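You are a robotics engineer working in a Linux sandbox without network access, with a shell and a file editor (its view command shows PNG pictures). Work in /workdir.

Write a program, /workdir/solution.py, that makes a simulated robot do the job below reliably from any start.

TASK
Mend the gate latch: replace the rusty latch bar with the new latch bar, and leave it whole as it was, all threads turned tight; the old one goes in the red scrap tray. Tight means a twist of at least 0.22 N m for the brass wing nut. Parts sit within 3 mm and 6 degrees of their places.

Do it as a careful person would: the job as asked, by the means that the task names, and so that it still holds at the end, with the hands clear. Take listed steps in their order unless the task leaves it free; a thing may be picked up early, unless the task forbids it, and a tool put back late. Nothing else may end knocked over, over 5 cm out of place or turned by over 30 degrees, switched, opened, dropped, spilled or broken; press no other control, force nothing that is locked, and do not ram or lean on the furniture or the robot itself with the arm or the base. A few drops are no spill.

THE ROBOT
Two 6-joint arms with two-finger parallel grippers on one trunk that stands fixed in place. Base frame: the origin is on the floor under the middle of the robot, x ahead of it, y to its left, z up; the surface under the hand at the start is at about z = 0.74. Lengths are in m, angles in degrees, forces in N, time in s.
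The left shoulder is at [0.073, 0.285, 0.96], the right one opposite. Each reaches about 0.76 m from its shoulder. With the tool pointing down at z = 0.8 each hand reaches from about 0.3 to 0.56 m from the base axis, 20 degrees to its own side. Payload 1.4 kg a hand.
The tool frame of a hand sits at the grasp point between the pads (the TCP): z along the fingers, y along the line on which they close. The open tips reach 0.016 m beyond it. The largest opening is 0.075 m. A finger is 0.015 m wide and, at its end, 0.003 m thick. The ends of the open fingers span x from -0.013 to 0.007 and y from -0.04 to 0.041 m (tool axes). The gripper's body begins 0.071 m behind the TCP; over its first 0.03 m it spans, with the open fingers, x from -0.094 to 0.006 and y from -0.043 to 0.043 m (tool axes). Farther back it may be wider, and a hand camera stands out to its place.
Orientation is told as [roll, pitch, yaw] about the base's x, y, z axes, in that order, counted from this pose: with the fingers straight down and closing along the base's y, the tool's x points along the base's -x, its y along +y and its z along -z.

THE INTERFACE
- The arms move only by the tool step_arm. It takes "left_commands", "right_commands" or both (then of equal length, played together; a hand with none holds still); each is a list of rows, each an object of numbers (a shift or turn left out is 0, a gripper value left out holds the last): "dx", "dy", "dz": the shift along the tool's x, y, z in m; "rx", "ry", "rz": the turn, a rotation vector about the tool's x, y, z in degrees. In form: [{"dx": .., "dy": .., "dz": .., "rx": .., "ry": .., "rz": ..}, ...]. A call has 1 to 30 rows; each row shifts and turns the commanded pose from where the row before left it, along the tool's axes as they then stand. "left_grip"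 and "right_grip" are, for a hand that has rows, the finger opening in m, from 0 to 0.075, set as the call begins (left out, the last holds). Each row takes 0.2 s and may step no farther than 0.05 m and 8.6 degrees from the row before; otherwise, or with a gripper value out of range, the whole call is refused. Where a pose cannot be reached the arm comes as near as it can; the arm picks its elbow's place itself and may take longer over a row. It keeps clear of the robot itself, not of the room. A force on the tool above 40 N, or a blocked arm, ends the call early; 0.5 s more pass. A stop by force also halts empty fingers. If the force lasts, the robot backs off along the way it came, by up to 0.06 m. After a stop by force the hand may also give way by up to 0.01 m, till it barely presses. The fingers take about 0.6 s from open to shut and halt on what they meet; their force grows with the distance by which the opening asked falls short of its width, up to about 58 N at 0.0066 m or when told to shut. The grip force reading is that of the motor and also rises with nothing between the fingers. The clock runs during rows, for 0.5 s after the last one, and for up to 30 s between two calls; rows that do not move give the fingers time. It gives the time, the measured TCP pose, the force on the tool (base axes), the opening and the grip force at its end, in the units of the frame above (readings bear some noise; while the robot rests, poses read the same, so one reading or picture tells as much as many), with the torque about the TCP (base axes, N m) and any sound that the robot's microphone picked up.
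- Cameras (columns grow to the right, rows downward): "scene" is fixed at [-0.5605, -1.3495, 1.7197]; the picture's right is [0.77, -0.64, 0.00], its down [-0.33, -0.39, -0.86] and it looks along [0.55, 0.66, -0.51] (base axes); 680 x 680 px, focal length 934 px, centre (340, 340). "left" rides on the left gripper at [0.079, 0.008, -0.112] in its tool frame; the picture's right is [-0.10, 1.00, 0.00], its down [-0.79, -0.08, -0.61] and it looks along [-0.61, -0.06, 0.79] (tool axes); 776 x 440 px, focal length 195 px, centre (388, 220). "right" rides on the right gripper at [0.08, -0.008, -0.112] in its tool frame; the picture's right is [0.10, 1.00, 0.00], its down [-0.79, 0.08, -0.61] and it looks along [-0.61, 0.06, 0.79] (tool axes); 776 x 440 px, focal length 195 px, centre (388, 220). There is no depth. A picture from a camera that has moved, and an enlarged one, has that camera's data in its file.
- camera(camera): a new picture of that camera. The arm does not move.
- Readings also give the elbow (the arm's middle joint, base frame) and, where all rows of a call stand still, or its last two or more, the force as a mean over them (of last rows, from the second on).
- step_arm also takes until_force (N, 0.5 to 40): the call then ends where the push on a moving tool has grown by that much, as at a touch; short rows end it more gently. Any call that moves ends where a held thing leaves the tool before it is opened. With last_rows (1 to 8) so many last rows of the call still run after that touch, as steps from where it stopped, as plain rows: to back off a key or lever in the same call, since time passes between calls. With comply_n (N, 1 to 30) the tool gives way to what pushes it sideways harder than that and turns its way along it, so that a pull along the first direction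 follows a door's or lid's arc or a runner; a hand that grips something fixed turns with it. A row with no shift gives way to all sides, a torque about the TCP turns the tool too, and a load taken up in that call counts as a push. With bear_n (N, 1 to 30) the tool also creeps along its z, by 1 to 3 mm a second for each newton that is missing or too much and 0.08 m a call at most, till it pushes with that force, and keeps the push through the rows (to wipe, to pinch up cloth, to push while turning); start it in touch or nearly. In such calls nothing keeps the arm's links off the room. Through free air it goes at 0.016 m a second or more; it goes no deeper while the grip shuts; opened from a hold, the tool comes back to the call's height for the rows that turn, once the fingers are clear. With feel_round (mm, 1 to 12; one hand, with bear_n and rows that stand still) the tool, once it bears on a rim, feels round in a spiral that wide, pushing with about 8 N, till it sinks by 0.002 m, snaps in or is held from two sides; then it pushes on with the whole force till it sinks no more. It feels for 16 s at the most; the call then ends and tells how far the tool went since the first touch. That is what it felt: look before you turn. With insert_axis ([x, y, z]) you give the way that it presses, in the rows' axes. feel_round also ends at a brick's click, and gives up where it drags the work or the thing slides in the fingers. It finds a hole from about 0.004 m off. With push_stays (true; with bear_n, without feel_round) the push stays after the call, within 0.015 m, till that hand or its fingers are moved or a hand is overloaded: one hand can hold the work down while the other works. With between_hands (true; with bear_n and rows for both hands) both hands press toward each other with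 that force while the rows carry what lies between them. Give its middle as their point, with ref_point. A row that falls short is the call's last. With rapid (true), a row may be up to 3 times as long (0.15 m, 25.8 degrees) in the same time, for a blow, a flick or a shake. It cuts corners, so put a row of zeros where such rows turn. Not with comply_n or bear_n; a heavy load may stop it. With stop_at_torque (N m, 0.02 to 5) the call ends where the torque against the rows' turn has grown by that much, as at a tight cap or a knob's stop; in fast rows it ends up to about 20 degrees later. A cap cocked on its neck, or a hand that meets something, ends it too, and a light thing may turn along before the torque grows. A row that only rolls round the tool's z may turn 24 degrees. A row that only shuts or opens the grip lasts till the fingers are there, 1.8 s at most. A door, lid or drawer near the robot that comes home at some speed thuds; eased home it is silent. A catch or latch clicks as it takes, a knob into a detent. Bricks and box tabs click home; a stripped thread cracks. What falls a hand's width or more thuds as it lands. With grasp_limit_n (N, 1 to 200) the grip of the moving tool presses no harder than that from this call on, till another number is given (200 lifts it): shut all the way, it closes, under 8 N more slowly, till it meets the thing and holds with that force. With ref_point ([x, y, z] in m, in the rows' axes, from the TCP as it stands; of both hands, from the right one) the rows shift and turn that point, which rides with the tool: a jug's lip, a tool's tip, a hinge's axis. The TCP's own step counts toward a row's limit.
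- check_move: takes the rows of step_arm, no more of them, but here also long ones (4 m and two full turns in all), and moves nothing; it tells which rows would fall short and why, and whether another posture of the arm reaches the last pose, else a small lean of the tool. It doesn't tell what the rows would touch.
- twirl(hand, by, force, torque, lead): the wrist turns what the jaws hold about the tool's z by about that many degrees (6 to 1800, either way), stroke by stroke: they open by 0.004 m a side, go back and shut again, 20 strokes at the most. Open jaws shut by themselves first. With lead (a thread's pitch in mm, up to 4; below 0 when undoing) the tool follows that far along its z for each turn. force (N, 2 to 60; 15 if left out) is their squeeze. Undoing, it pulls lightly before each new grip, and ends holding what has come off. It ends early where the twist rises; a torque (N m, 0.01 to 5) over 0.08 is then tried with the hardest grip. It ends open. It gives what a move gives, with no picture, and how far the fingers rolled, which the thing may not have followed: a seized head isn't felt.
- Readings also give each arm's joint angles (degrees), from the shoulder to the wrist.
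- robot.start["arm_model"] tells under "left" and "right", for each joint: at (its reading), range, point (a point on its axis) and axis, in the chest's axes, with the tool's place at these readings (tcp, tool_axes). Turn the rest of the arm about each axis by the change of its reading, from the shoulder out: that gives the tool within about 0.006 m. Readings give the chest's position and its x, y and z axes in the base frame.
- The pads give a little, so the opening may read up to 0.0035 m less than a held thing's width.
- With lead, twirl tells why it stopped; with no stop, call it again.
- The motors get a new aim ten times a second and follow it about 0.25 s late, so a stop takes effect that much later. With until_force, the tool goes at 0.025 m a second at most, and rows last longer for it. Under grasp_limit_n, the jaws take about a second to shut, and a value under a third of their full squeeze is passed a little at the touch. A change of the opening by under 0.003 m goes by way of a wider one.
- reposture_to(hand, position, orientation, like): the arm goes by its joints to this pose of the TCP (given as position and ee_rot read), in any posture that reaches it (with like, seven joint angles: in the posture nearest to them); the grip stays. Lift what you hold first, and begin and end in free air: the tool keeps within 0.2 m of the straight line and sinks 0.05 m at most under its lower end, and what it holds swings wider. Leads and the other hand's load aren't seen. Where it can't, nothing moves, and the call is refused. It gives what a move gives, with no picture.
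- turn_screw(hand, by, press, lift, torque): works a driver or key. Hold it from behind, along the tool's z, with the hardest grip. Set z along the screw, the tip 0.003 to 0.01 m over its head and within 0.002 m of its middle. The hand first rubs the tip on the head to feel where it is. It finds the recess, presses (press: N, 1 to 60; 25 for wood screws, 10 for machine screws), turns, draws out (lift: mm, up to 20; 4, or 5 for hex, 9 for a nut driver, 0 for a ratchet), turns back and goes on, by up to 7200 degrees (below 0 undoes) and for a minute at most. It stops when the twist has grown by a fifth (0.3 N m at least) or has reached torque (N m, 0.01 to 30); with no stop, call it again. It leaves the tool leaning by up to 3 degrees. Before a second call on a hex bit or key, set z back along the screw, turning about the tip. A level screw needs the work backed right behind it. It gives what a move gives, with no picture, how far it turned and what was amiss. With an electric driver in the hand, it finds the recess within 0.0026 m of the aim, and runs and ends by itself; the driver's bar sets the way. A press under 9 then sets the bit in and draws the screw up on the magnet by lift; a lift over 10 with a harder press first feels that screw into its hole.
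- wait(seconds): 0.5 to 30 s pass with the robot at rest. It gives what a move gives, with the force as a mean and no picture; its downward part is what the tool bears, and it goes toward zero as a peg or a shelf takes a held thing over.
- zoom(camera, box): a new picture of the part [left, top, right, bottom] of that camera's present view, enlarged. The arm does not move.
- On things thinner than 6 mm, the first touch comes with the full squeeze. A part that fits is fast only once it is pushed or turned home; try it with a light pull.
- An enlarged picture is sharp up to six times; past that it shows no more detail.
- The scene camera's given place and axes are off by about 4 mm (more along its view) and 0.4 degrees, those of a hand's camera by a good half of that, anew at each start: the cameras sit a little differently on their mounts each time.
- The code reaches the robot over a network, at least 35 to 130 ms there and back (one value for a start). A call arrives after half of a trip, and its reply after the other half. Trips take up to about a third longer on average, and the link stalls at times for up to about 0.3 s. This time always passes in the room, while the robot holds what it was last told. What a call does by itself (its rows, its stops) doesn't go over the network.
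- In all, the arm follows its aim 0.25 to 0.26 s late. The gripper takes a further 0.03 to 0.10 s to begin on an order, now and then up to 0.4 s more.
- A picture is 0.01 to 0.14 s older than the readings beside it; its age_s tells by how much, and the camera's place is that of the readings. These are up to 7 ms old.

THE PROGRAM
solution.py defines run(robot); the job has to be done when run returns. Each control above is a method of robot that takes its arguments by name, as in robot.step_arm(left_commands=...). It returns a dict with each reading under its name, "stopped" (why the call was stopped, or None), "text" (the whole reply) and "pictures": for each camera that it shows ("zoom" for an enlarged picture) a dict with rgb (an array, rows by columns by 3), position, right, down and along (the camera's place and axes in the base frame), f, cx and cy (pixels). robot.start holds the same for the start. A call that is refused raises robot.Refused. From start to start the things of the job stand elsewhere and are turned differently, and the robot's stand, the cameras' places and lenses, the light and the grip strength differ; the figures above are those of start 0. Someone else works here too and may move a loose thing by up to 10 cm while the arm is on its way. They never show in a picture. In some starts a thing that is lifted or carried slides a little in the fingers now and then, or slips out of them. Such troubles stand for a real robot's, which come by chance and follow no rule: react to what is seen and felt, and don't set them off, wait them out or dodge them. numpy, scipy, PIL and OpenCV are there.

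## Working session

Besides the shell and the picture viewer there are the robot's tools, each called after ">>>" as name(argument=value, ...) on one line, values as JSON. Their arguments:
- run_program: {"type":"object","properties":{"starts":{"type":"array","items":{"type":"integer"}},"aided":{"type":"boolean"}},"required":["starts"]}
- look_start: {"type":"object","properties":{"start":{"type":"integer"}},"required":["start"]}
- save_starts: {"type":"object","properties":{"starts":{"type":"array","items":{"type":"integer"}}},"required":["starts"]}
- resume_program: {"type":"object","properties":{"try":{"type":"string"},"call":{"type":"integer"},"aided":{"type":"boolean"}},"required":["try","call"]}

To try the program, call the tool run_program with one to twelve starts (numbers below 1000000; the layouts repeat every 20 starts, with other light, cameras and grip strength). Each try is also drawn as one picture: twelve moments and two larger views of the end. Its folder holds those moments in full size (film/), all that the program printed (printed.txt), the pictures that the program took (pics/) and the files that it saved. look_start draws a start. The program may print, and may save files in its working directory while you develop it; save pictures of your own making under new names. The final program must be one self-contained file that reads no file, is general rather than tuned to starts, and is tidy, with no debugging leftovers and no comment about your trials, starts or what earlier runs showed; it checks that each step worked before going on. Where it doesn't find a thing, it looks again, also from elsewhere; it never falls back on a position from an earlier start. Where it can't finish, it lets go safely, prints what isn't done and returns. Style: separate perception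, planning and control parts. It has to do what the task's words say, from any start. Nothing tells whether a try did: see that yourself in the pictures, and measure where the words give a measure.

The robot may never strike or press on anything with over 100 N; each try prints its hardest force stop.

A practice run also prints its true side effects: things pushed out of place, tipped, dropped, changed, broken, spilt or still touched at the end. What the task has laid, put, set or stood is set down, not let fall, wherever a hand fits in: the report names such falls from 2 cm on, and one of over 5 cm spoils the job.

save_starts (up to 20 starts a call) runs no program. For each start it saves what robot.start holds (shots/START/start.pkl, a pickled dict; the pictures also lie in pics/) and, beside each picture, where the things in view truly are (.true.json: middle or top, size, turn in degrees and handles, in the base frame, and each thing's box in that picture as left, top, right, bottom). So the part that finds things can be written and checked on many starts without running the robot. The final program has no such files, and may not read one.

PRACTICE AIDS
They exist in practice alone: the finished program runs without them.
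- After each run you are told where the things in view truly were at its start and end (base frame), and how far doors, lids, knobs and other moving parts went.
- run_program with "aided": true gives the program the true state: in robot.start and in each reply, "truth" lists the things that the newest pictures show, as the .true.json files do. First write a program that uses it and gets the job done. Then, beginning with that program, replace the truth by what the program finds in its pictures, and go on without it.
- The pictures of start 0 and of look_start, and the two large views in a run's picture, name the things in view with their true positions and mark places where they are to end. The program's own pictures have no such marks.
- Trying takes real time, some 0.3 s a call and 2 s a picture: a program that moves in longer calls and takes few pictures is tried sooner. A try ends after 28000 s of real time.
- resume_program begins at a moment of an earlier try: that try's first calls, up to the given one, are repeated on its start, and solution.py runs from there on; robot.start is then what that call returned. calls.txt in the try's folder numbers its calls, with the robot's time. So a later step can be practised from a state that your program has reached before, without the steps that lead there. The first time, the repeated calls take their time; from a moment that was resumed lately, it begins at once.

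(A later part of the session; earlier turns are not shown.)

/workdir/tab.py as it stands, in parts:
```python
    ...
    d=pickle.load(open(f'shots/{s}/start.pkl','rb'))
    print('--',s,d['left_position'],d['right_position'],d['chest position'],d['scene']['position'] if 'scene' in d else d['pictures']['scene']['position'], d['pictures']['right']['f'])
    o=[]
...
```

View /workdir/pics/m.png

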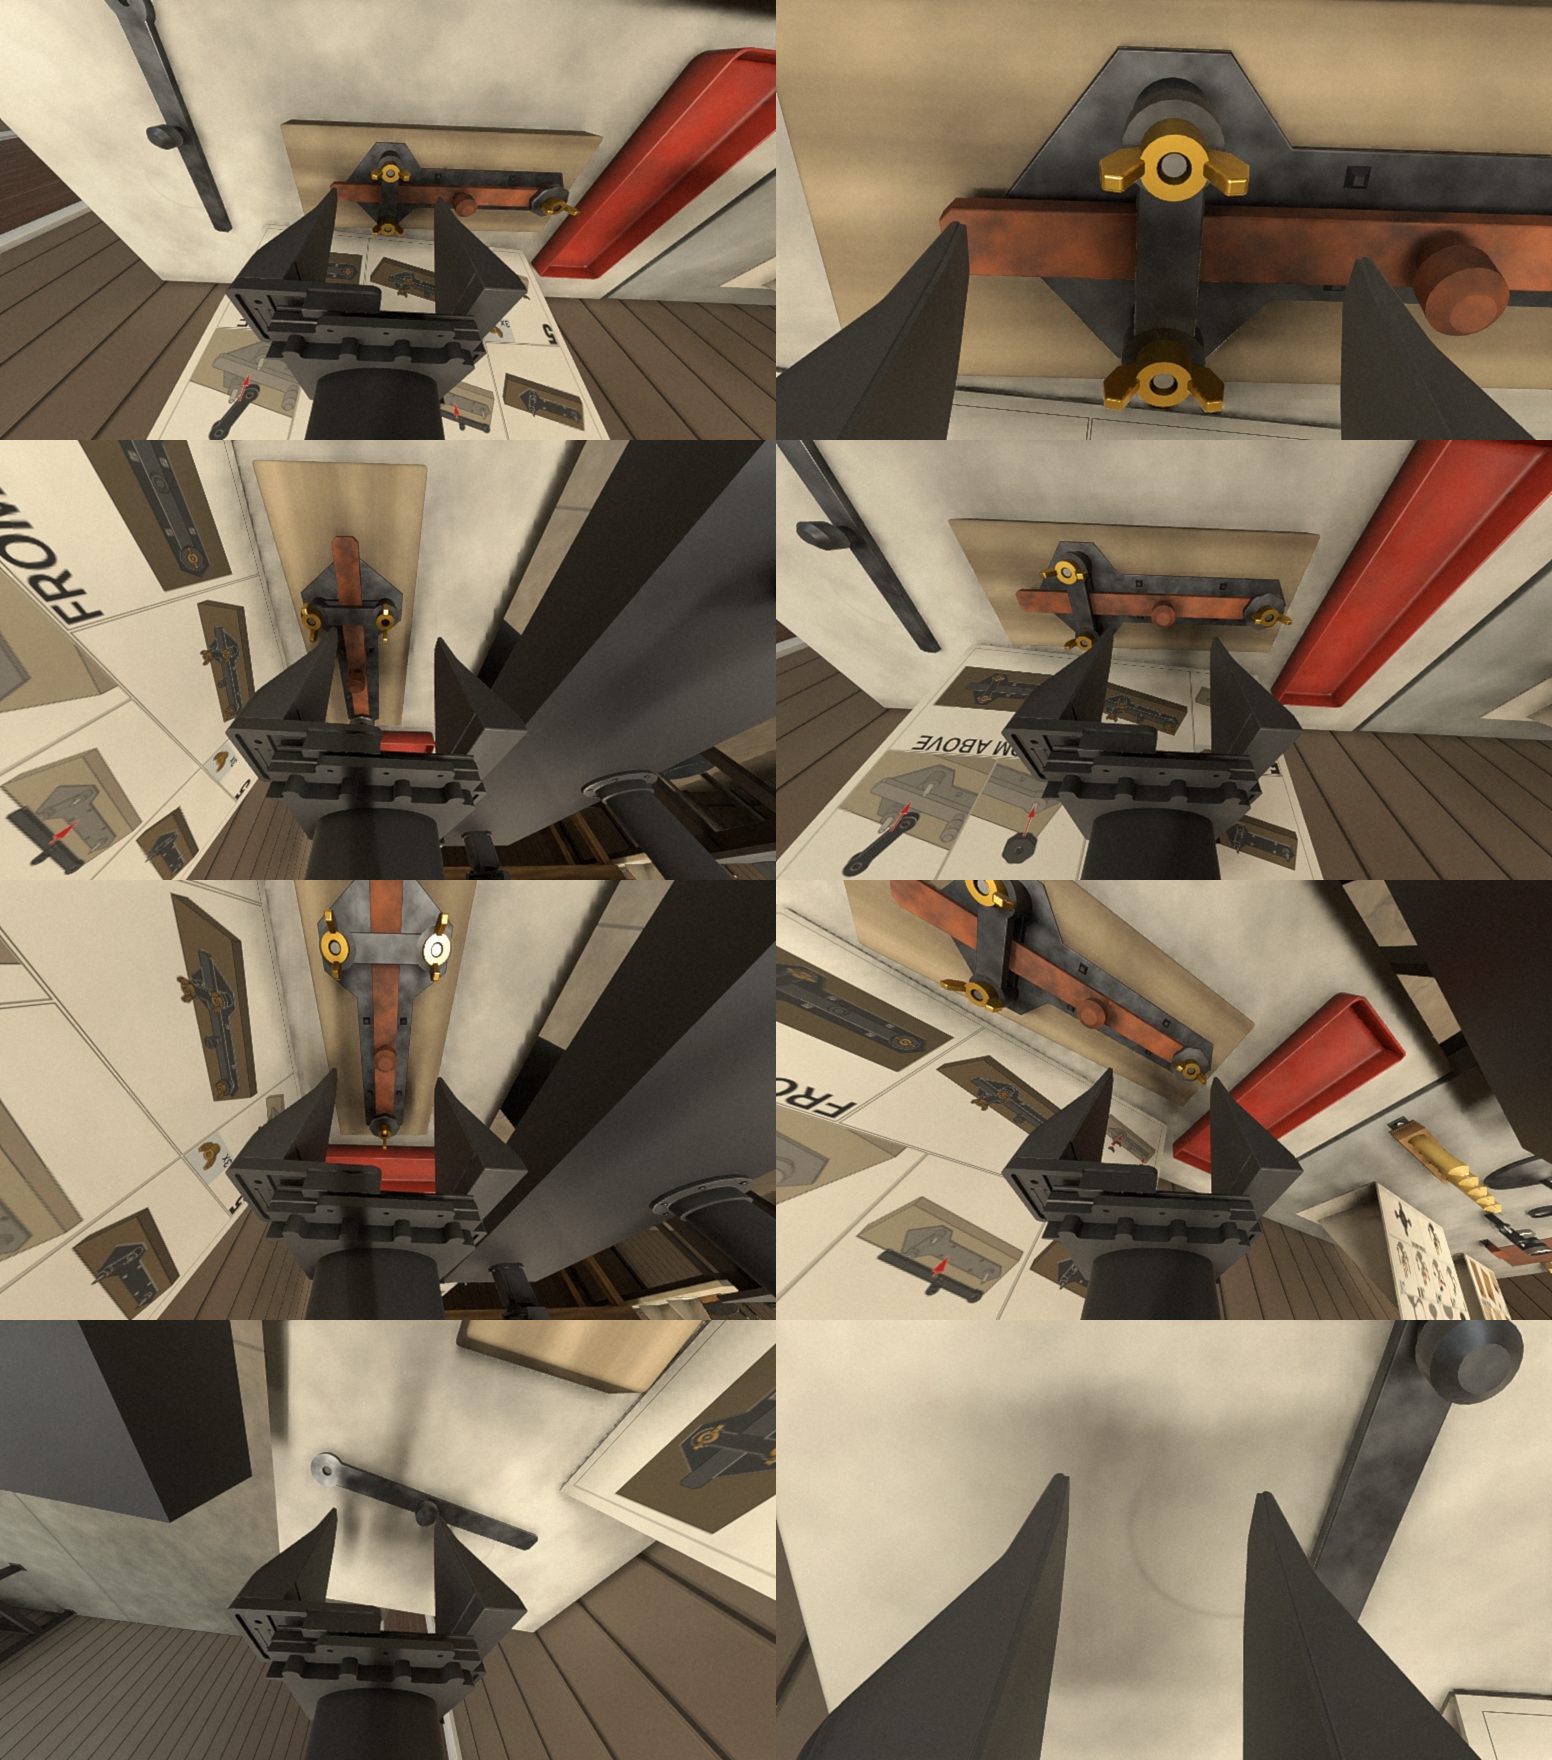

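```bash
cd /workdir; cat > util.py <<'E'
import json, numpy as np, cv2, pickle
from PIL import Image
def load(path):
    p={k:(np.array(v) if isinstance(v,list) else v) for k,v in json.load(open(path[:-4]+'.json')).items()}
    p['rgb']=np.array(Image.open(path).convert('RGB')); return p
def proj(p,X):
    d=np.array(X)-p['position']; z=d@p['along']
    return np.stack([p['cx']+p['f']*(d@p['right'])/z,p['cy']+p['f']*(d@p['down'])/z],-1)
def rect(p,o,ex,ey,xr,yr,s,grid=10):
    xs=np.arange(xr[0],xr[1],1/s);ys=np.arange(yr[1],yr[0],-1/s)
    X,Y=np.meshgrid(xs,ys)
    uv=proj(p,np.array(o)+X[...,None]*ex/1000+Y[...,None]*ey/1000).astype(np.float32)-.5
    im=cv2.remap(p['rgb'],uv[...,0],uv[...,1],cv2.INTER_CUBIC); im=(255*(im/255.)**.7).astype(np.uint8); g=im.copy()
    for x in range(-300,300,grid):
        if xr[0]<=x<xr[1]:
            c=int((x-xr[0])*s);cv2.line(g,(c,0),(c,9999),(0,255,255));cv2.putText(im,str(x),(c+1,10),0,.35,(0,0,255));cv2.putText(g,str(x),(c+1,10),0,.35,(0,0,255))
        if yr[0]<x<=yr[1]:
            r=int((yr[1]-x)*s);cv2.line(g,(0,r),(9999,r),(0,255,255));cv2.putText(im,str(x),(0,r-1),0,.35,(0,0,255));cv2.putText(g,str(x),(0,r-1),0,.35,(0,0,255))
    return cv2.addWeighted(im,.7,g,.3,0)
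def axes(yaw):
    a=np.radians(yaw);return np.array([np.cos(a),np.sin(a),0]),np.array([-np.sin(a),np.cos(a),0])
def stack(ims,out='/workdir/pics/m.png'):
    w=max(i.shape[1] for i in ims)
    Image.fromarray(np.vstack([np.pad(i,((0,0),(0,w-i.shape[1]),(0,0))) for i in ims])).save(out)
def hs(ims):
    h=max(i.shape[0] for i in ims)
    return np.hstack([np.pad(i,((0,h-i.shape[0]),(0,0),(0,0))) for i in ims])
E
python3 -c "
from util import *
ex,ey=axes(-74)
a=rect(load('runs/002_start16/pics/001_zoom.png'),[.253,-.139,.769],ex,ey,(-180,180),(-80,80),4.4)
ex,ey=axes(-6)
b=rect(load('runs/002_start2/pics/002_zoom.png'),[.318,-.444,.748],ex,ey,(-160,160),(-35,35),4.9)
ex,ey=axes(-74)
c=rect(load('runs/002_start16/pics/003_zoom.png'),[.22,-.019,.793],ex,ey,(-32,32),(-32,32),8,5)
d=rect(load('runs/002_start16/pics/004_zoom.png'),[.268,-.192,.794],ey,-ex,(-65,65),(-32,32),8,5)
stack([a,b,hs([c,d])])"
```

```text
(no output)
```

View /workdir/pics/m.png

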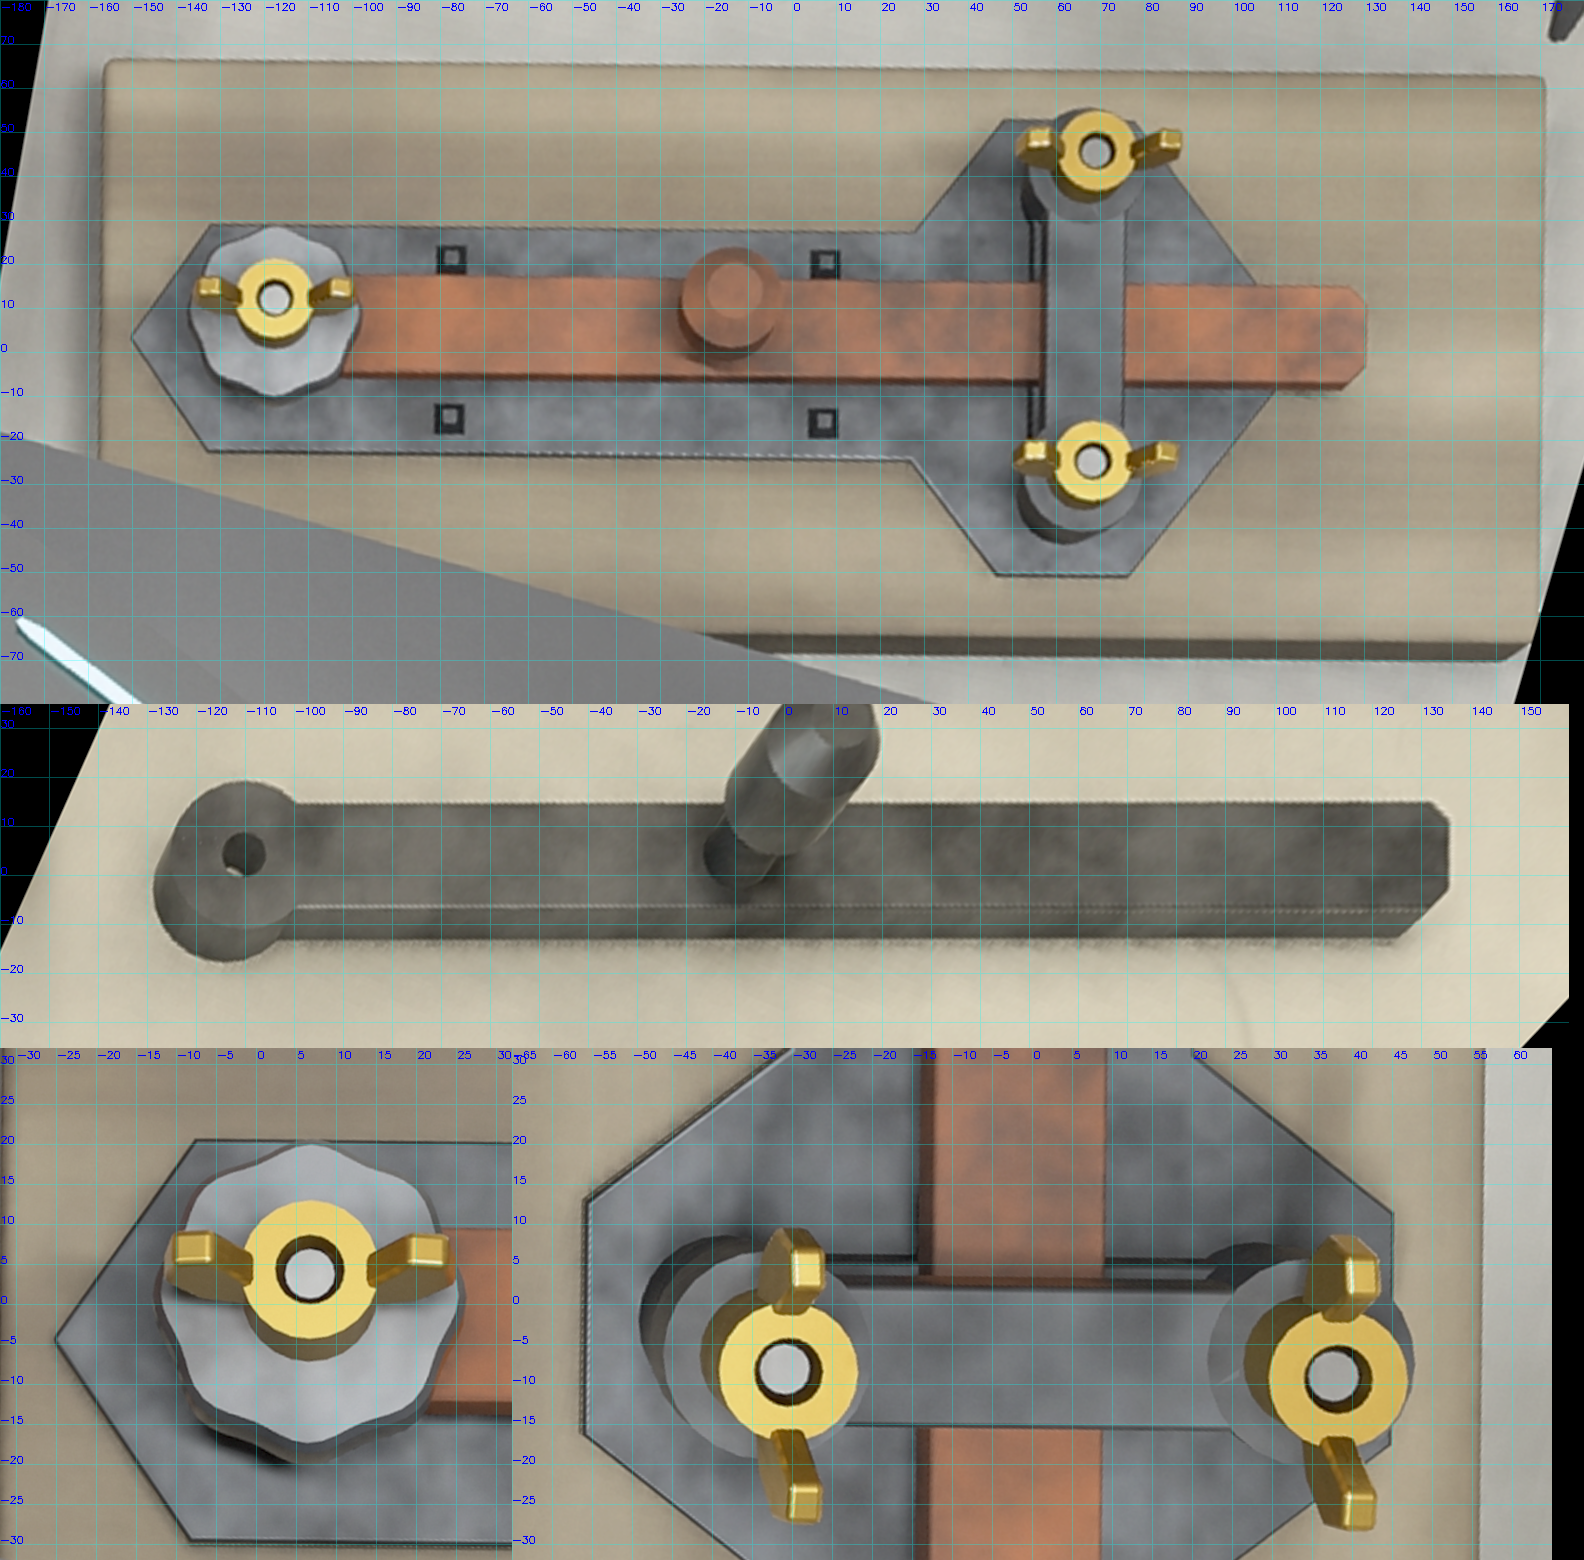

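```bash
mkdir -p /workdir/src; cd /workdir; cat > src/a_geometry.py <<'E'
"""Mend the gate latch: swap the rusty bar for the new one and screw the latch together again.

The hand cameras measure every part against a solid model of it. The latch board is the
reference from which each arm learns how far its true pose lies from its readings.
"""
import itertools

import cv2
import numpy as np
from scipy.spatial import ConvexHull
from scipy.spatial.transform import Rotation

# ======================================================================================
# Geometry: poses are 4 x 4 matrices in metres, angles are in degrees unless told otherwise
# ======================================================================================

MM = 0.001
DEG = np.pi / 180
FINGERS_DOWN = np.diag([-1.0, 1.0, -1.0, 1.0])


def frame(rotation, position):
    pose = np.eye(4)
    pose[:3, :3], pose[:3, 3] = rotation, position
    return pose


def shift(x=0.0, y=0.0, z=0.0):
    return frame(np.eye(3), (x, y, z))


def rodrigues(vector):
    return cv2.Rodrigues(np.array(vector, float))[0]


def turn(x=0.0, y=0.0, z=0.0):
    return frame(rodrigues(np.array([x, y, z]) * DEG), 0.0)


def planar(x, y, z, yaw):
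    return shift(x, y, z) @ turn(z=yaw)


def inverse(pose):
    return frame(pose[:3, :3].T, -pose[:3, :3].T @ pose[:3, 3])


def apply(pose, points):
    return np.asarray(points, float) @ pose[:3, :3].T + pose[:3, 3]


def from_vector(vector):
    """The pose for a shift and a rotation vector in radians."""
    return frame(rodrigues(vector[3:]), vector[:3])


def to_vector(pose):
    return np.r_[pose[:3, 3], Rotation.from_matrix(pose[:3, :3]).as_rotvec()]


def difference(goal, pose):
    """Shift and rotation vector, in the outer frame's axes, that take pose to goal."""
    return to_vector(frame(goal[:3, :3] @ pose[:3, :3].T, goal[:3, 3] - pose[:3, 3]))


def displaced(pose, vector):
    return frame(rodrigues(vector[3:]) @ pose[:3, :3], pose[:3, 3] + vector[:3])


def yaw_of(pose):
    return np.arctan2(pose[1, 0] - pose[0, 1], pose[0, 0] + pose[1, 1]) / DEG


def tilt_of(pose):
    return np.arccos(np.clip(pose[2, 2], -1, 1)) / DEG


def wrap(angle, period=360.0):
    return (angle + period / 2) % period - period / 2


def unit(vectors):
    return vectors / (np.linalg.norm(vectors, axis=-1, keepdims=True) + 1e-12)


def orthonormal(matrix):
    left, _, right = np.linalg.svd(matrix)
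    return left @ right


def spread(across, height, tilt, yaw):
    """Standard deviations of a pose, given in millimetres and degrees."""
    return np.array([across * MM, across * MM, height * MM, tilt * DEG, tilt * DEG, yaw * DEG])


class Solid:
    """A rigid body made of convex pieces (corners in mm), with points along its edges.

    rims lists the mouths of its bores as (x, y, z, radius, facing up or down)."""

    def __init__(self, pieces, rims=(), spacing=2.0):
        self.corners = [np.asarray(piece, float) * MM for piece in pieces]
        hulls = [ConvexHull(corners) for corners in self.corners]
        self.planes = [np.unique(hull.equations.round(7), axis=0) for hull in hulls]
        samples = np.array([s for hull in hulls for s in self._edges(hull, spacing * MM)])
        point, _, one, two = samples.transpose(1, 0, 2)
        probes = (one + two, one - two, two - one)
        filled = sum(self.contains(point + 0.1 * MM * unit(p)).astype(int) for p in probes)
        self.kept = filled % 2 == 0
        samples = list(samples[self.kept]) + [s for rim in rims for s in self._rim(*rim)]
        self.points, self.tangents, self.face_a, self.face_b = np.array(samples).transpose(1, 0, 2)
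        self.sharp = np.sum(self.face_a * self.face_b, axis=1) < 0.5

    @staticmethod
    def _edges(hull, spacing):
        for face, neighbours in enumerate(hull.neighbors):
            for corner, other in enumerate(neighbours):
                one, two = hull.equations[face, :3], hull.equations[other, :3]
                if other > face and one @ two < 0.9995:
                    start, end = hull.points[np.delete(hull.simplices[face], corner)]
                    count = max(1, round(np.linalg.norm(end - start) / spacing))
                    for share in (np.arange(count) + 0.5) / count:
                        yield start + share * (end - start), unit(end - start), one, two

    @staticmethod
    def _rim(x, y, z, radius, facing):
        for cos, sin in circle(1.0, count=24):
            point = np.array([x + radius * cos, y + radius * sin, z]) * MM
            yield np.array([point, (-sin, cos, 0), (0, 0, facing), (-cos, -sin, 0)])

    def contains(self, points):
        depths = [(points @ p[:, :3].T + p[:, 3]).max(axis=1) for p in self.planes]
        return np.min(depths, axis=0) < 0

    def hides(self, eye, points, margin=-0.05 * MM):
        """Which points lie behind the body, grown by margin, as seen from eye."""
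        hidden = np.zeros(len(points), bool)
        rays = points - eye
        directions = unit(rays)
        for corners, planes in zip(self.corners, self.planes):
            middle = corners.mean(axis=0) - eye
            radius = np.linalg.norm(corners - eye - middle, axis=1).max() + abs(margin)
            near = np.flatnonzero(middle @ middle - (directions @ middle) ** 2 < radius ** 2)
            slope = rays[near] @ planes[:, :3].T + 1e-15
            crossing = (margin - planes[:, :3] @ eye - planes[:, 3]) / slope
            enters = np.where(slope < 0, crossing, 0.0).max(axis=1)
            leaves = np.where(slope > 0, crossing, 1.0).min(axis=1)
            hidden[near[enters < leaves]] = True
        return hidden

    def visible_edges(self, eye):
        """Indices of the points on contours and sharp creases that can be seen from eye."""
        sight = eye - self.points
        front_a = np.sum(sight * self.face_a, axis=1) > 0
        front_b = np.sum(sight * self.face_b, axis=1) > 0
        index = np.flatnonzero((front_a != front_b) | (front_a & self.sharp))
        return index[~self.hides(eye, self.points[index])]


def circle(radius, x=0.0, y=0.0, count=32):
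    angle = np.arange(count) * 2 * np.pi / count
    return np.c_[x + radius * np.cos(angle), y + radius * np.sin(angle)]


def mirrored(half):
    """The outline, symmetric about the x axis, of which half is the upper side."""
    return np.array(list(half) + [(x, -y) for x, y in reversed(half) if y], float)


def prism(outline, bottom, top):
    return [(x, y, z) for z in (bottom, top) for x, y in outline]


def lathe(profile, x=0.0, y=0.0):
    """A round piece about an upright axis, from (radius, height) pairs."""
    return [(u, v, z) for radius, z in profile for u, v in circle(radius, x, y)]
E
cat > src/c_fit.py <<'E'
# ======================================================================================
# Perception
# ======================================================================================


class View:
    """One picture. Its methods take points and poses in the camera's own frame."""

    def __init__(self, picture):
        self.rgb = np.asarray(picture["rgb"], np.float32)
        self.focal = picture["f"]
        self.centre = np.array([picture["cx"], picture["cy"]]) - 0.5
        axes = np.column_stack([picture[key] for key in ("right", "down", "along")])
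        self.read_pose = frame(orthonormal(axes), picture["position"])
        self.pose = self.read_pose
        self.blinds = []
        self._blurred = {}

    def project(self, points):
        return self.focal * points[..., :2] / np.maximum(points[..., 2:], 1e-3) + self.centre

    def inside(self, pixels, border=3):
        size = np.array(self.rgb.shape[1::-1]) - 1
        return np.all((pixels >= border) & (pixels <= size - border), axis=-1)

    def shows(self, points, others=()):
        """Which points are in the picture and hidden neither by the hand nor by others."""
        seen = self.inside(self.project(points)) & (points[:, 2] > 0.02)
        bodies = self.blinds + [(solid, pose, 0.6 * MM) for solid, pose in others]
        for solid, pose, margin in bodies:
            back = inverse(pose)
            seen[seen] = ~solid.hides(back[:3, 3], apply(back, points[seen]), margin)
        return seen

    def features(self, pixels, blur):
        """Log brightness and two log colour ratios at a 2-D array of pixel places."""
        level = max(0, round(2 * np.log2(blur / 0.7)))
        if level not in self._blurred:
            smooth = cv2.GaussianBlur(self.rgb, (0, 0), 0.7 * 2 ** (level / 2))
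            mix = np.array([[0.33, 0.34, 0.33], [1.0, -1.0, 0.0], [0.5, 0.5, -1.0]], np.float32)
            self._blurred[level] = np.log(smooth + 60) @ mix.T
        return sample(self._blurred[level], pixels)


def sample(image, pixels):
    pixels = pixels.astype(np.float32)
    return cv2.remap(image, pixels[..., 0], pixels[..., 1], cv2.INTER_LINEAR,
                     borderMode=cv2.BORDER_REPLICATE)


class EdgeMatches:
    """A solid's visible edge points in a view, each with the picture's edges near it."""

    CHOICES = 4

    def __init__(self, view, solid, pose, others, reach):
        self.view = view
        index = solid.visible_edges(inverse(pose)[:3, 3])
        self.index = index[view.shows(apply(pose, solid.points[index]), others)]
        self.points = solid.points[self.index]
        if len(self.points) < 8:
            self.points = self.points[:0]
            return
        seen = apply(pose, self.points)
        self.pixels = view.project(seen)
        ahead = apply(pose, self.points + 0.1 * MM * solid.tangents[self.index])
        along = unit(view.project(ahead) - self.pixels)
        self.normals = np.c_[-along[:, 1], along[:, 0]]
        self.scale = view.focal / seen[:, 2]
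        self.step = np.maximum(0.5, reach * self.scale / 12)
        self.offsets, self.strength = self._scan(along)

    def _scan(self, along):
        ticks = np.arange(-14, 15) * self.step[:, None]
        line = self.pixels[:, None] + ticks[..., None] * self.normals[:, None]
        aside = np.maximum(1.5, self.step)[:, None, None]
        blur = 0.6 * np.median(self.step)
        before, middle, after = (self.view.features(line + side * aside * along[:, None], blur)
                                 for side in (-1, 0, 1))
        profile = (before + middle + after) / 3
        across = np.linalg.norm(profile[:, 2:] - profile[:, :-2], axis=2) / self.step[:, None]
        lengthwise = np.linalg.norm((after - before) / aside, axis=2)[:, 1:-1]
        left, peak, right = across[:, :-2], across[:, 1:-1], across[:, 2:]
        is_edge = (peak > left) & (peak >= right) & (peak > 1.8 * lengthwise[:, 1:-1])
        contrast = np.where(is_edge, peak * max(1.0, blur), 0.0)
        fine = 0.5 * (left - right) / np.minimum(left - 2 * peak + right, -1e-9)
        places = ticks[:, 2:-2] + np.clip(fine, -1, 1) * self.step[:, None]
        best = np.argsort(-contrast, axis=1)[:, :self.CHOICES]
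        contrast = np.take_along_axis(contrast, best, axis=1)
        strength = contrast ** 3 / (contrast ** 3 + 0.04 ** 3)
        strength *= np.sqrt(contrast / (contrast[:, :1] + 1e-9))
        return np.take_along_axis(places, best, axis=1), strength

    def linearise(self, pose, tolerance):
        """Gaps in metres to the likeliest edges, their weights, and their slopes by the pose."""
        seen = apply(pose, self.points)
        moved = np.sum((self.view.project(seen) - self.pixels) * self.normals, axis=1)
        gaps = self.offsets - moved[:, None]
        width = np.maximum(tolerance * self.scale, 0.7)[:, None]
        likely = self.strength * np.exp(-0.5 * (gaps / width) ** 2)
        choice = np.arange(len(gaps)), likely.argmax(axis=1)
        deeper = -np.sum(self.normals * seen[:, :2], axis=1) / seen[:, 2]
        slope = np.c_[self.normals, deeper] @ pose[:3, :3]
        return gaps[choice] / self.scale, likely[choice], np.c_[slope, np.cross(self.points, slope)]


class Fit:
    """A measured pose, the share of the model's edges that were found, and its certainty."""

    def __init__(self, pose, support=0.0, count=0, information=np.zeros((6, 6))):
        self.pose, self.support, self.count, self.information = pose, support, count, information


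def fit_solid(view, solid, guess, sigma, reach, others=(), start=None):
    """Lay a solid's edges on those of the picture, seeking up to reach from where it starts.

    guess and sigma tell what is known beforehand of its pose in the camera's frame."""
    pose = guess if start is None else start
    prior = np.diag(sigma ** -2.0)
    stages = max(2, int(np.ceil(np.log2(reach / MM))) + 1)
    for span in np.geomspace(reach, 1.2 * MM, stages):
        matches = EdgeMatches(view, solid, pose, others, span)
        count = len(matches.points)
        if not count:
            return Fit(pose)
        noise = np.hypot(0.1 * MM, 0.3 / matches.scale) * np.sqrt(1 + count / 30)
        for tolerance in span * np.array([0.6, 0.5, 0.4, 0.3, 0.25, 0.25]):
            gaps, weights, slopes = matches.linearise(pose, tolerance)
            weighted = slopes.T * weights / noise ** 2
            information = weighted @ slopes
            pull = weighted @ gaps + prior @ to_vector(inverse(pose) @ guess)
            pose = pose @ from_vector(np.linalg.solve(information + prior, pull))
    return Fit(pose, float(np.mean(np.minimum(1.0, 2 * weights))), count, information)
E
cat > pm.py <<'E'
# parametric models for calibration
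from util import *
exec(open('src/a_geometry.py').read()); exec(open('src/c_fit.py').read())
P0=dict(wood=26,plate=29,pt=-157,p1=-140,pw=26,p2=20,p3=40,p4=70,pW=52,p5=110,bl=165,bw=65,
 post=11,boss=11,rail=6,railz=37,studz=63.4,studr=3.2,
 eye=15,hole=4.3,barw=11,tip=245,tipc=240,tipw=7,knob=100,neck=7,k1=18,k2=20,k3=32,k4=37,kr=11,kt=6.5,
 rr=18.2,ra=0.8,sr=13,sw=9,nr=8.5,nh=11,nhole=4.3,wt=2.25,
 w0x=7,w0z=2,w1x=13,w1z=3,w2x=18,w2z=14,w3x=17,w3z=21,w4x=12.5,w4z=21,w5x=7,w5z=10)
def pieces(P):
    g=type('g',(),P)
    board=[prism(mirrored([(-g.bl,g.bw),(g.bl,g.bw)]),0,g.wood),
      prism(mirrored([(g.pt,0),(g.p1,g.pw),(g.p2+1,g.pw)]),g.wood,g.plate),
      prism(mirrored([(g.p2,g.pw),(g.p3,g.pW),(g.p4,g.pW),(g.p5,0)]),g.wood,g.plate),
      prism(circle(g.boss,-125),g.plate,37),prism(mirrored([(55-g.rail,30),(55+g.rail,30)]),g.plate,g.railz)]
    board+=[prism(circle(g.post,55,y),g.plate,46) for y in(-34,34)]
    board+=[lathe([(4,z),(4,g.studz-.8),(g.studr,g.studz)],x,y) for x,y,z in((-125,0,37),(55,-34,46),(55,34,46))]
    bar=[prism(circle(g.eye),0,8),prism(mirrored([(8,g.barw),(g.tipc,g.barw),(g.tip,g.tipw)]),0,8),prism(circle(g.neck,g.knob),8,g.k1+.3),lathe([(g.neck,g.k1),(g.kr,g.k2),(g.kr,g.k3),(g.kt,g.k4)],g.knob)]
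    a=np.arange(48)*np.pi/24; o=circle(g.rr+g.ra*np.cos(8*a),count=48)
    ros=[prism(np.r_[o[np.arange(k-2,k+3)],o[np.arange(k+22,k+27)%48]],0,8) for k in(0,6,12,18)]+[prism(circle(g.rr-g.ra*.8,count=48),0,8)]
    strap=[prism(circle(g.sr,0,y),0,8) for y in(-34,34)]+[prism(mirrored([(-g.sw,28),(g.sw,28)]),0,8)]
    w=[(P[f'w{i}x'],P[f'w{i}z']) for i in range(6)]
    nut=[prism(circle(g.nr),0,g.nh)]+[[(s*x,y,z) for x,z in w for y in(-g.wt,g.wt)] for s in(-1,1)]
    return dict(board=(board,[],4),bar=(bar,[(0,0,8,g.hole,1)],3),ros=(ros,[(0,0,8,g.hole,1)],2),strap=(strap,[(0,y,8,g.hole,1) for y in(-34,34)],2),nut=(nut,[(0,0,g.nh,g.nhole,1)],1.2))
def solids(P): return {k:Solid(*v) for k,v in pieces(P).items()}
ASM=[('board',np.eye(4)),('bar',shift(-.125,0,.037)),('ros',shift(-.125,0,.045)),('strap',shift(.055,0,.046)),('nut',shift(-.125,0,.053)),('nut',shift(.055,-.034,.054)),('nut',shift(.055,.034,.054))]
def draw(view,items,scale=2,box=None):
    im=cv2.resize(view.rgb.astype(np.uint8),None,fx=scale,fy=scale,interpolation=cv2.INTER_CUBIC)
    for k,(s,T) in enumerate(items):
        m=EdgeMatches(view,s,T,items[:k]+items[k+1:],1.2e-3)
        if len(m.points)==0: continue
        g,w,_=m.linearise(T,.3e-3)
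        for uv,ww in zip(m.pixels,w):
            cv2.circle(im,tuple(int(v) for v in ((uv+.5)*scale-.5)*16),16,(0,255,0) if ww>.3 else (255,0,255),-1,cv2.LINE_AA,4)
    if box: im=im[int(box[1]*scale):int(box[3]*scale),int(box[0]*scale):int(box[2]*scale)]
    return im
E
cat > t1.py <<'E'
from pm import *
import time
S=solids(P0); print({k:len(s.points) for k,s in S.items()})
L=pickle.load(open('runs/003_start2/log.pkl','rb'))
B=planar(.337,-.157,.74,-87)
ims=[];out=[]
for i in range(30):
    v=View(L[i][0]); g=inverse(v.pose)@B; t=time.time()
    st=g if i%2==0 else f.pose
    for reach in ((.015,.004) if i%2==0 else (.002,)):
        f=fit_solid(v,S['board'],g,spread(20,20,5,5),reach,[(S[n],st@T) for n,T in ASM[1:]],st); st=f.pose
    d=difference(B@inverse(f.pose),v.pose)
    print(i,round(f.support,2),f.count,(d[:3]*1e3).round(1),(d[3:]/DEG).round(2),round(time.time()-t,2))
    out.append(f.pose)
    if i in(1,19): ims.append(draw(v,[(S[n],f.pose@T) for n,T in ASM]))
stack(ims); pickle.dump(out,open('poses3.pkl','wb'))
E
python3 t1.py
```

```text
{'board': 2172, 'bar': 923, 'ros': 376, 'strap': 440, 'nut': 494}
0 0.92 513 [ 4.9 -0.1  0.8] [-0.28  1.16 -0.66] 0.06
1 0.82 229 [ 1.5 -1.1 -1.6] [-0.08  0.22 -0.53] 0.01
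2 0.82 510 [ 1.6 -1.  -1.2] [-0.09  0.72 -0.65] 0.05
3 0.8 434 [ 1.2 -1.4 -2. ] [-0.03  0.53 -0.63] 0.01
4 0.87 435 [-2.4 -3.9 -3.8] [ 0.26  0.15 -0.64] 0.04
5 0.87 342 [-2.8 -3.3 -3.6] [ 0.03  0.05 -0.69] 0.01
6 0.83 510 [ 1.3 -0.4 -1.1] [-0.1   0.73 -0.24] 0.04
7 0.8 432 [ 0.9 -0.8 -1.9] [-0.07  0.46 -0.25] 0.01
8 0.91 514 [4.2 0.7 0.5] [-0.36  1.14 -0.32] 0.05
9 0.74 432 [ 6.4 -0.6  2.1] [ 0.01  1.7  -0.25] 0.02
10 0.93 433 [ 5.1 -0.4 -0.3] [-0.24  1.05 -0.38] 0.04
11 0.88 283 [ 3.6 -0.5 -1.1] [-0.22  0.69 -0.27] 0.01
12 0.91 291 [ 3.3 -1.1 -1.9] [-0.32  0.71 -0.43] 0.03
13 0.85 209 [ 3.5 -1.5 -1.7] [-0.24  0.83 -0.31] 0.01
14 0.91 515 [ 4.7 -0.3  0.4] [-0.33  1.13 -0.75] 0.05
15 0.74 422 [ 7.  -1.7  2. ] [ 0.04  1.73 -0.65] 0.01
16 0.97 388 [ 3.7  0.5 -0.7] [-0.16  0.71 -0.34] 0.04
17 0.96 193 [ 0.7  0.  -1.3] [-0.03  0.02 -0.33] 0.01
18 0.93 511 [ 3.4 -0.1 -1.1] [-0.7   0.59 -0.63] 0.04
19 0.87 273 [ 0.8 -2.5 -2.6] [-0.2  -0.12 -0.48] 0.01
20 0.93 267 [-0.2 -2.7 -1.8] [-0.63  0.73 -0.69] 0.04
21 0.9 205 [-1.2 -3.2 -1.3] [-0.62  0.49 -0.76] 0.01
22 0.95 407 [ 1.8 -0.4 -2.3] [-0.95  0.34 -0.69] 0.04
23 0.9 224 [-0.2  0.4 -2.7] [-1.07 -0.14 -0.78] 0.01
24 0.82 537 [ 4.5 -2.3 -2.7] [-0.83  1.04 -0.28] 0.05
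25 0.75 409 [ 1.5 -2.2 -3.8] [-0.75  0.25 -0.36] 0.01
26 0.96 534 [ 6.8  2.4 -1.2] [-0.88  1.38 -0.39] 0.05
27 0.94 308 [-0.4  1.7 -2.6] [-0.71  0.09 -0.48] 0.01
28 0.88 525 [5.4 2.7 3.7] [ 0.13  0.69 -0.53] 0.05
29 0.79 131 [6.1 8.6 7.2] [-1.42  0.66 -0.36] 0.01
```

View /workdir/pics/m.png

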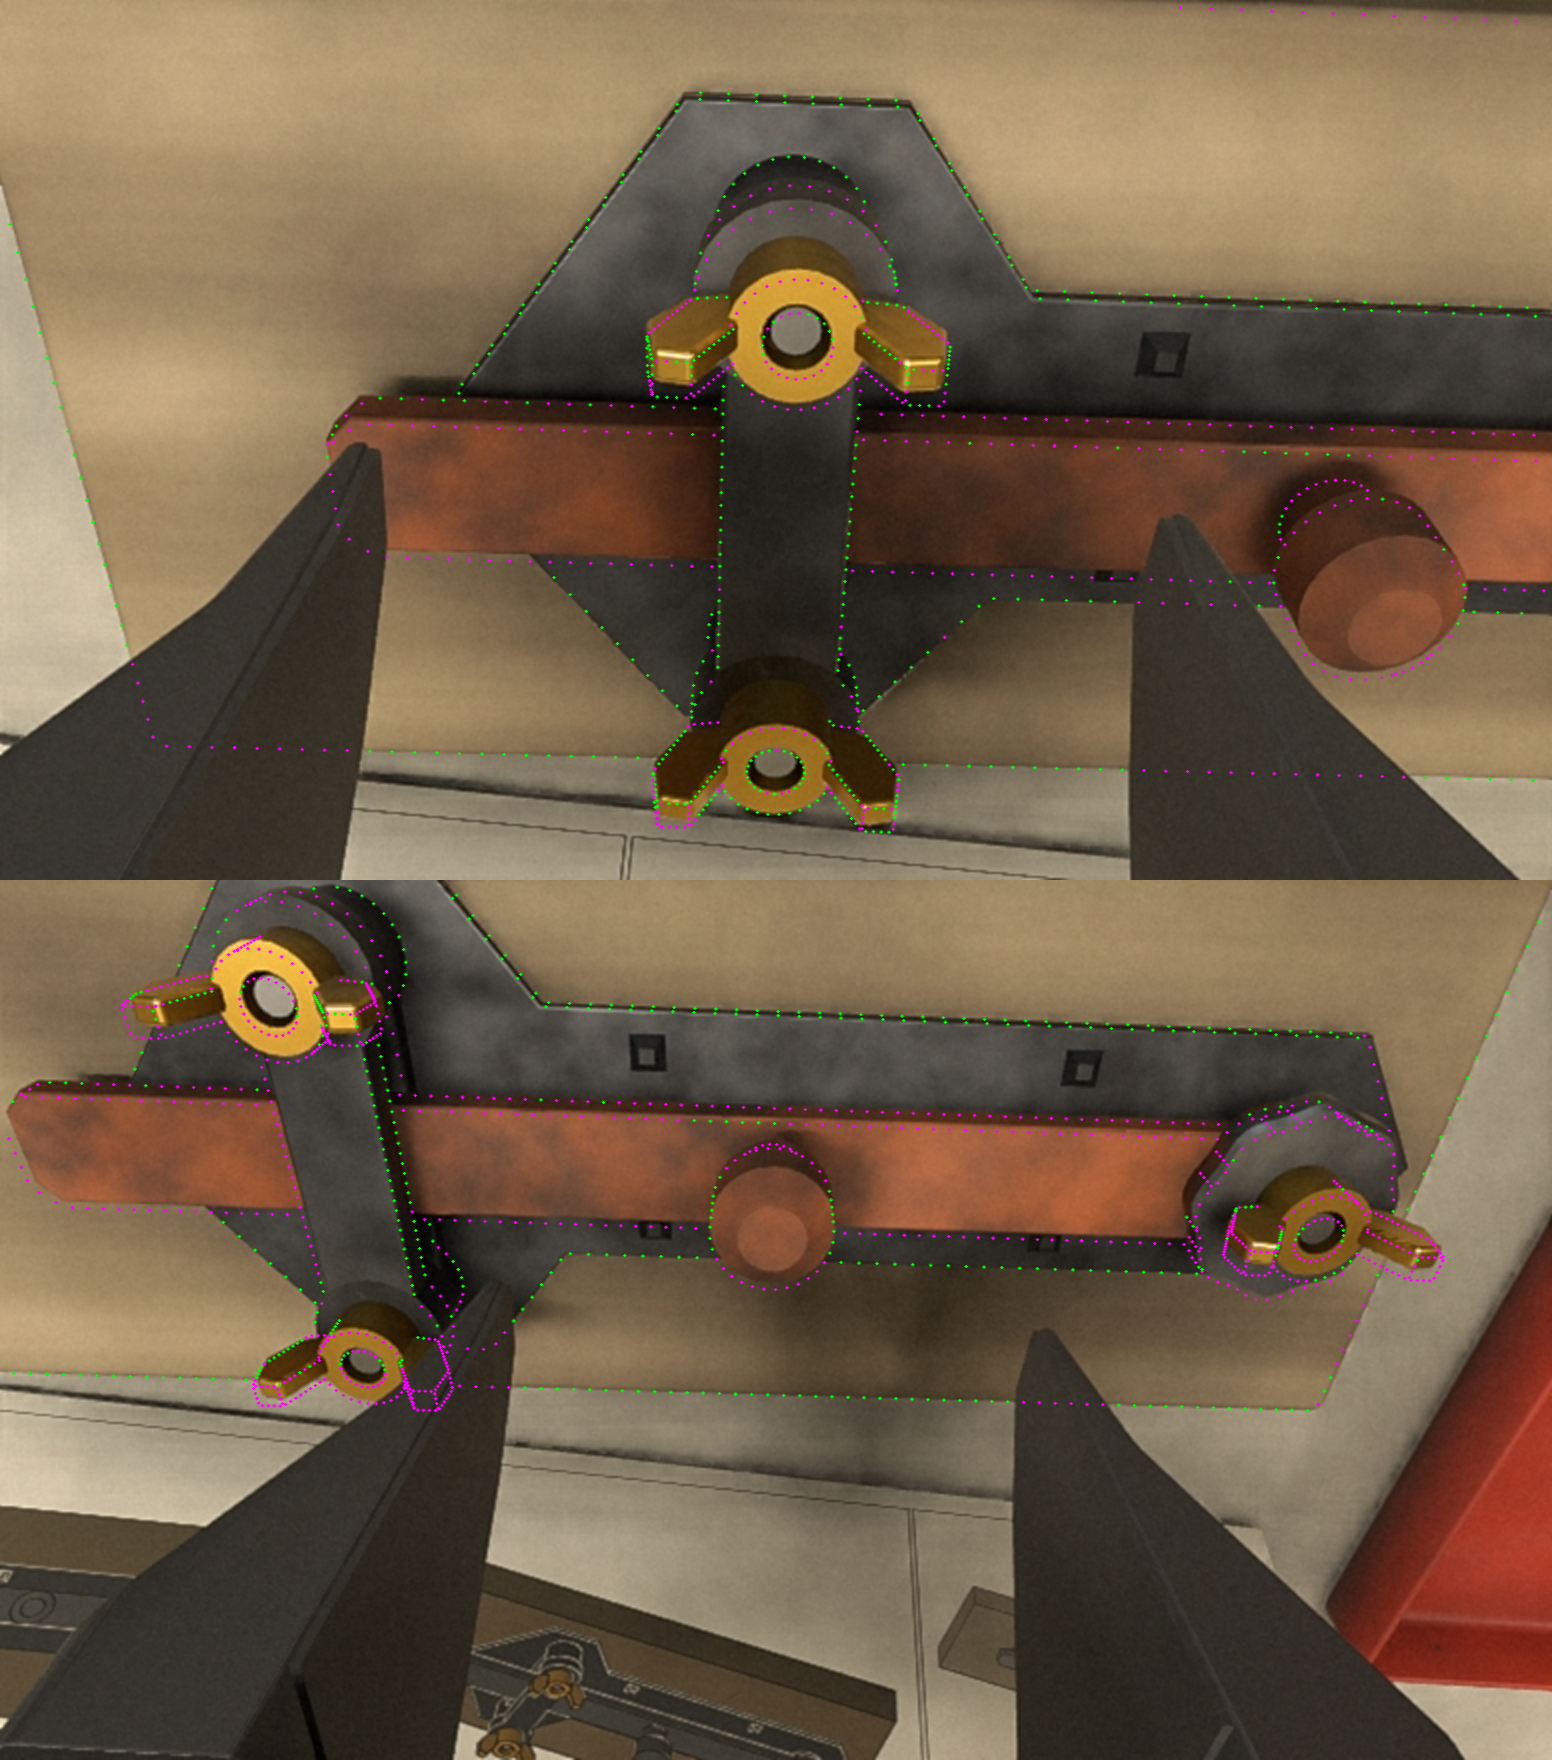

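```bash
cd /workdir; cat > ba.py <<'E'
from pm import *
import pm
def binding(solid,spacing):
    idx=[];off=0
    for c in solid.corners:
        h=ConvexHull(c)
        for face,nb in enumerate(h.neighbors):
            for corner,other in enumerate(nb):
                if other>face and h.equations[face,:3]@h.equations[other,:3]<.9995:
                    i,j=np.delete(h.simplices[face],corner); n=max(1,round(np.linalg.norm(c[j]-c[i])/(spacing*MM)))
                    idx+=[(i+off,j+off,s) for s in (np.arange(n)+.5)/n]
        off+=len(c)
    return np.array(idx)[solid.kept]
def pts(pc,b):
    V=np.vstack([np.array(p,float) for p in pc[0]])*MM
    p=V[b[:,0].astype(int)]*(1-b[:,2:])+V[b[:,1].astype(int)]*b[:,2:]
    r=[s[0] for rim in pc[1] for s in Solid._rim(*rim)]
    return np.vstack([p]+r)
def bundle(P,pieces,groups,fixed,spans,sig=1.0):
    """groups: [views, pose, assembly]"""
    P=dict(P); keys=[k for k in P if k not in fixed]
    for span in spans:
        pc=pieces(P); S={k:Solid(*v) for k,v in pc.items()}; b={k:binding(S[k],pc[k][2]) for k in S}
        D={k:[] for k in S}
        for key in keys:
            p2=pieces({**P,key:P[key]+1})
            for k in S: D[k].append(pts(p2[k],b[k])-S[k].points)
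        D={k:np.stack(v,-1) for k,v in D.items()}
        n=len(keys);N=n+6*len(groups);H=np.eye(N)/sig**2;H[n:,n:]*=1e3*sig**2;g=np.zeros(N);tot=[]
        for gi,(views,T,asm) in enumerate(groups):
            items=[(S[k],T@A) for k,A in asm]
            for v in views:
                for k,(name,A) in enumerate(asm):
                    m=EdgeMatches(v,S[name],T@A,items[:k]+items[k+1:],span*MM)
                    if not len(m.points): continue
                    gap,w,sl=m.linearise(T@A,span*MM*.35)
                    s3=sl[:,:3]@A[:3,:3].T
                    J=np.c_[np.einsum('ni,nik->nk',sl[:,:3],D[name][m.index]),s3,np.cross(apply(A,m.points),s3)]
                    W=w/np.hypot(.1e-3,.3/m.scale)**2/10; ix=np.r_[:n,n+6*gi:n+6*gi+6]
                    H[np.ix_(ix,ix)]+=(J.T*W)@J; g[ix]+=(J.T*W)@gap; tot.append((w.sum(),(w*gap**2).sum(),len(w)))
        d=np.linalg.solve(H,g)
        for k,x in zip(keys,d): P[k]+=x
        for gi,G in enumerate(groups): G[1]=G[1]@from_vector(d[n+6*gi:n+6*gi+6])
        t=np.sum(tot,0)
    print(span,'rms',np.sqrt(t[1]/t[0])*1e3,t[0]/t[2])
    sd=np.sqrt(np.diag(np.linalg.inv(H)))
    print(', '.join(f'{k}={P[k]:.2f}'+('?' if s>.15 else '') for k,s in zip(keys,sd)))
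    return P
def groups1(P):
    S=solids(P)
    L=pickle.load(open('runs/003_start2/log.pkl','rb')); ps=pickle.load(open('poses3.pkl','rb'))
    G=[[[View(L[i][0]),View(L[i+1][0])],ps[i]@shift(z=-.002),ASM] for i in range(0,30,2)]
    for i in range(30,38,2):
        v=View(L[i][0]); g=inverse(v.pose)@planar(.318,-.444,.74,-6)@shift(-.115)
        f=fit_solid(v,S['bar'],g,spread(10,5,1,3),.012)
        G.append([[v,View(L[i+1][0])],f.pose,[('bar',np.eye(4))]])
    for st,B in((2,planar(.337,-.157,.74,-87)),(13,planar(.43,-.139,.74,-92)),(16,planar(.253,-.139,.74,-74))):
        vs=[View(load(f'runs/002_start{st}/pics/00{k}_zoom.png')) for k in(1,3,4)]
        g=inverse(vs[0].pose)@B
        f=max((fit_solid(vs[0],S['board'],g,spread(10,10,.4,.7),.01,[(S[n],shift(a,b)@g@T) for n,T in ASM[1:]],shift(a,b)@g) for a in(-.008,0,.008) for b in(-.008,0,.008)),key=lambda f:f.support)
        G.append([vs,f.pose,ASM])
    return G
if __name__=='__main__':
    P={**P0,'wood':28,'plate':31}
    G=groups1(P)
    P=bundle(P,pieces,G,[k for k in P if k not in('wood','plate')],[3,3,2,2,2,1.5,1.5])
    P=bundle(P,pieces,G,['bl'],[2,2,2,1.5,1.5,1.2,1.2,1,1,1,.8,.8])
    pickle.dump((P,[g[1] for g in G]),open('P1.pkl','wb'))
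    S=solids(P)
    it=lambda g:[(S[n],g[1]@T) for n,T in g[2]]
    stack([hs([draw(G[-2][0][1],it(G[-2]),1.6,(140,160,560,580)),draw(G[-3][0][2],it(G[-3]),1.5,(60,40,640,500))]),draw(G[2][0][1],it(G[2]),3,(130,40,560,280))])
E
python3 ba.py
```

```text
1.5 rms 0.3618458812666004 0.6360196365240092
wood=26.41, plate=30.32
0.8 rms 0.30970564500103986 0.6324154274783769
wood=26.45, plate=30.63, pt=-157.81, p1=-139.99, pw=25.69, p2=19.84, p3=40.24, p4=70.09, pW=51.65, p5=109.89, bw=64.81, post=10.76, boss=10.42, rail=7.50, railz=36.50, studz=63.40?, studr=3.20?, eye=14.99, hole=4.27, barw=10.77, tip=244.96, tipc=241.10, tipw=6.92, knob=99.93, neck=6.93, k1=18.72?, k2=19.94, k3=32.16, k4=37.07?, kr=10.95, kt=5.81?, rr=18.12, ra=0.66, sr=12.92, sw=8.68, nr=8.58, nh=11.34, nhole=4.05, wt=1.83, w0x=6.69?, w0z=3.02?, w1x=13.38, w1z=5.04, w2x=17.83, w2z=12.10, w3x=16.77, w3z=20.05, w4x=12.12, w4z=20.80, w5x=6.71?, w5z=10.14?
```

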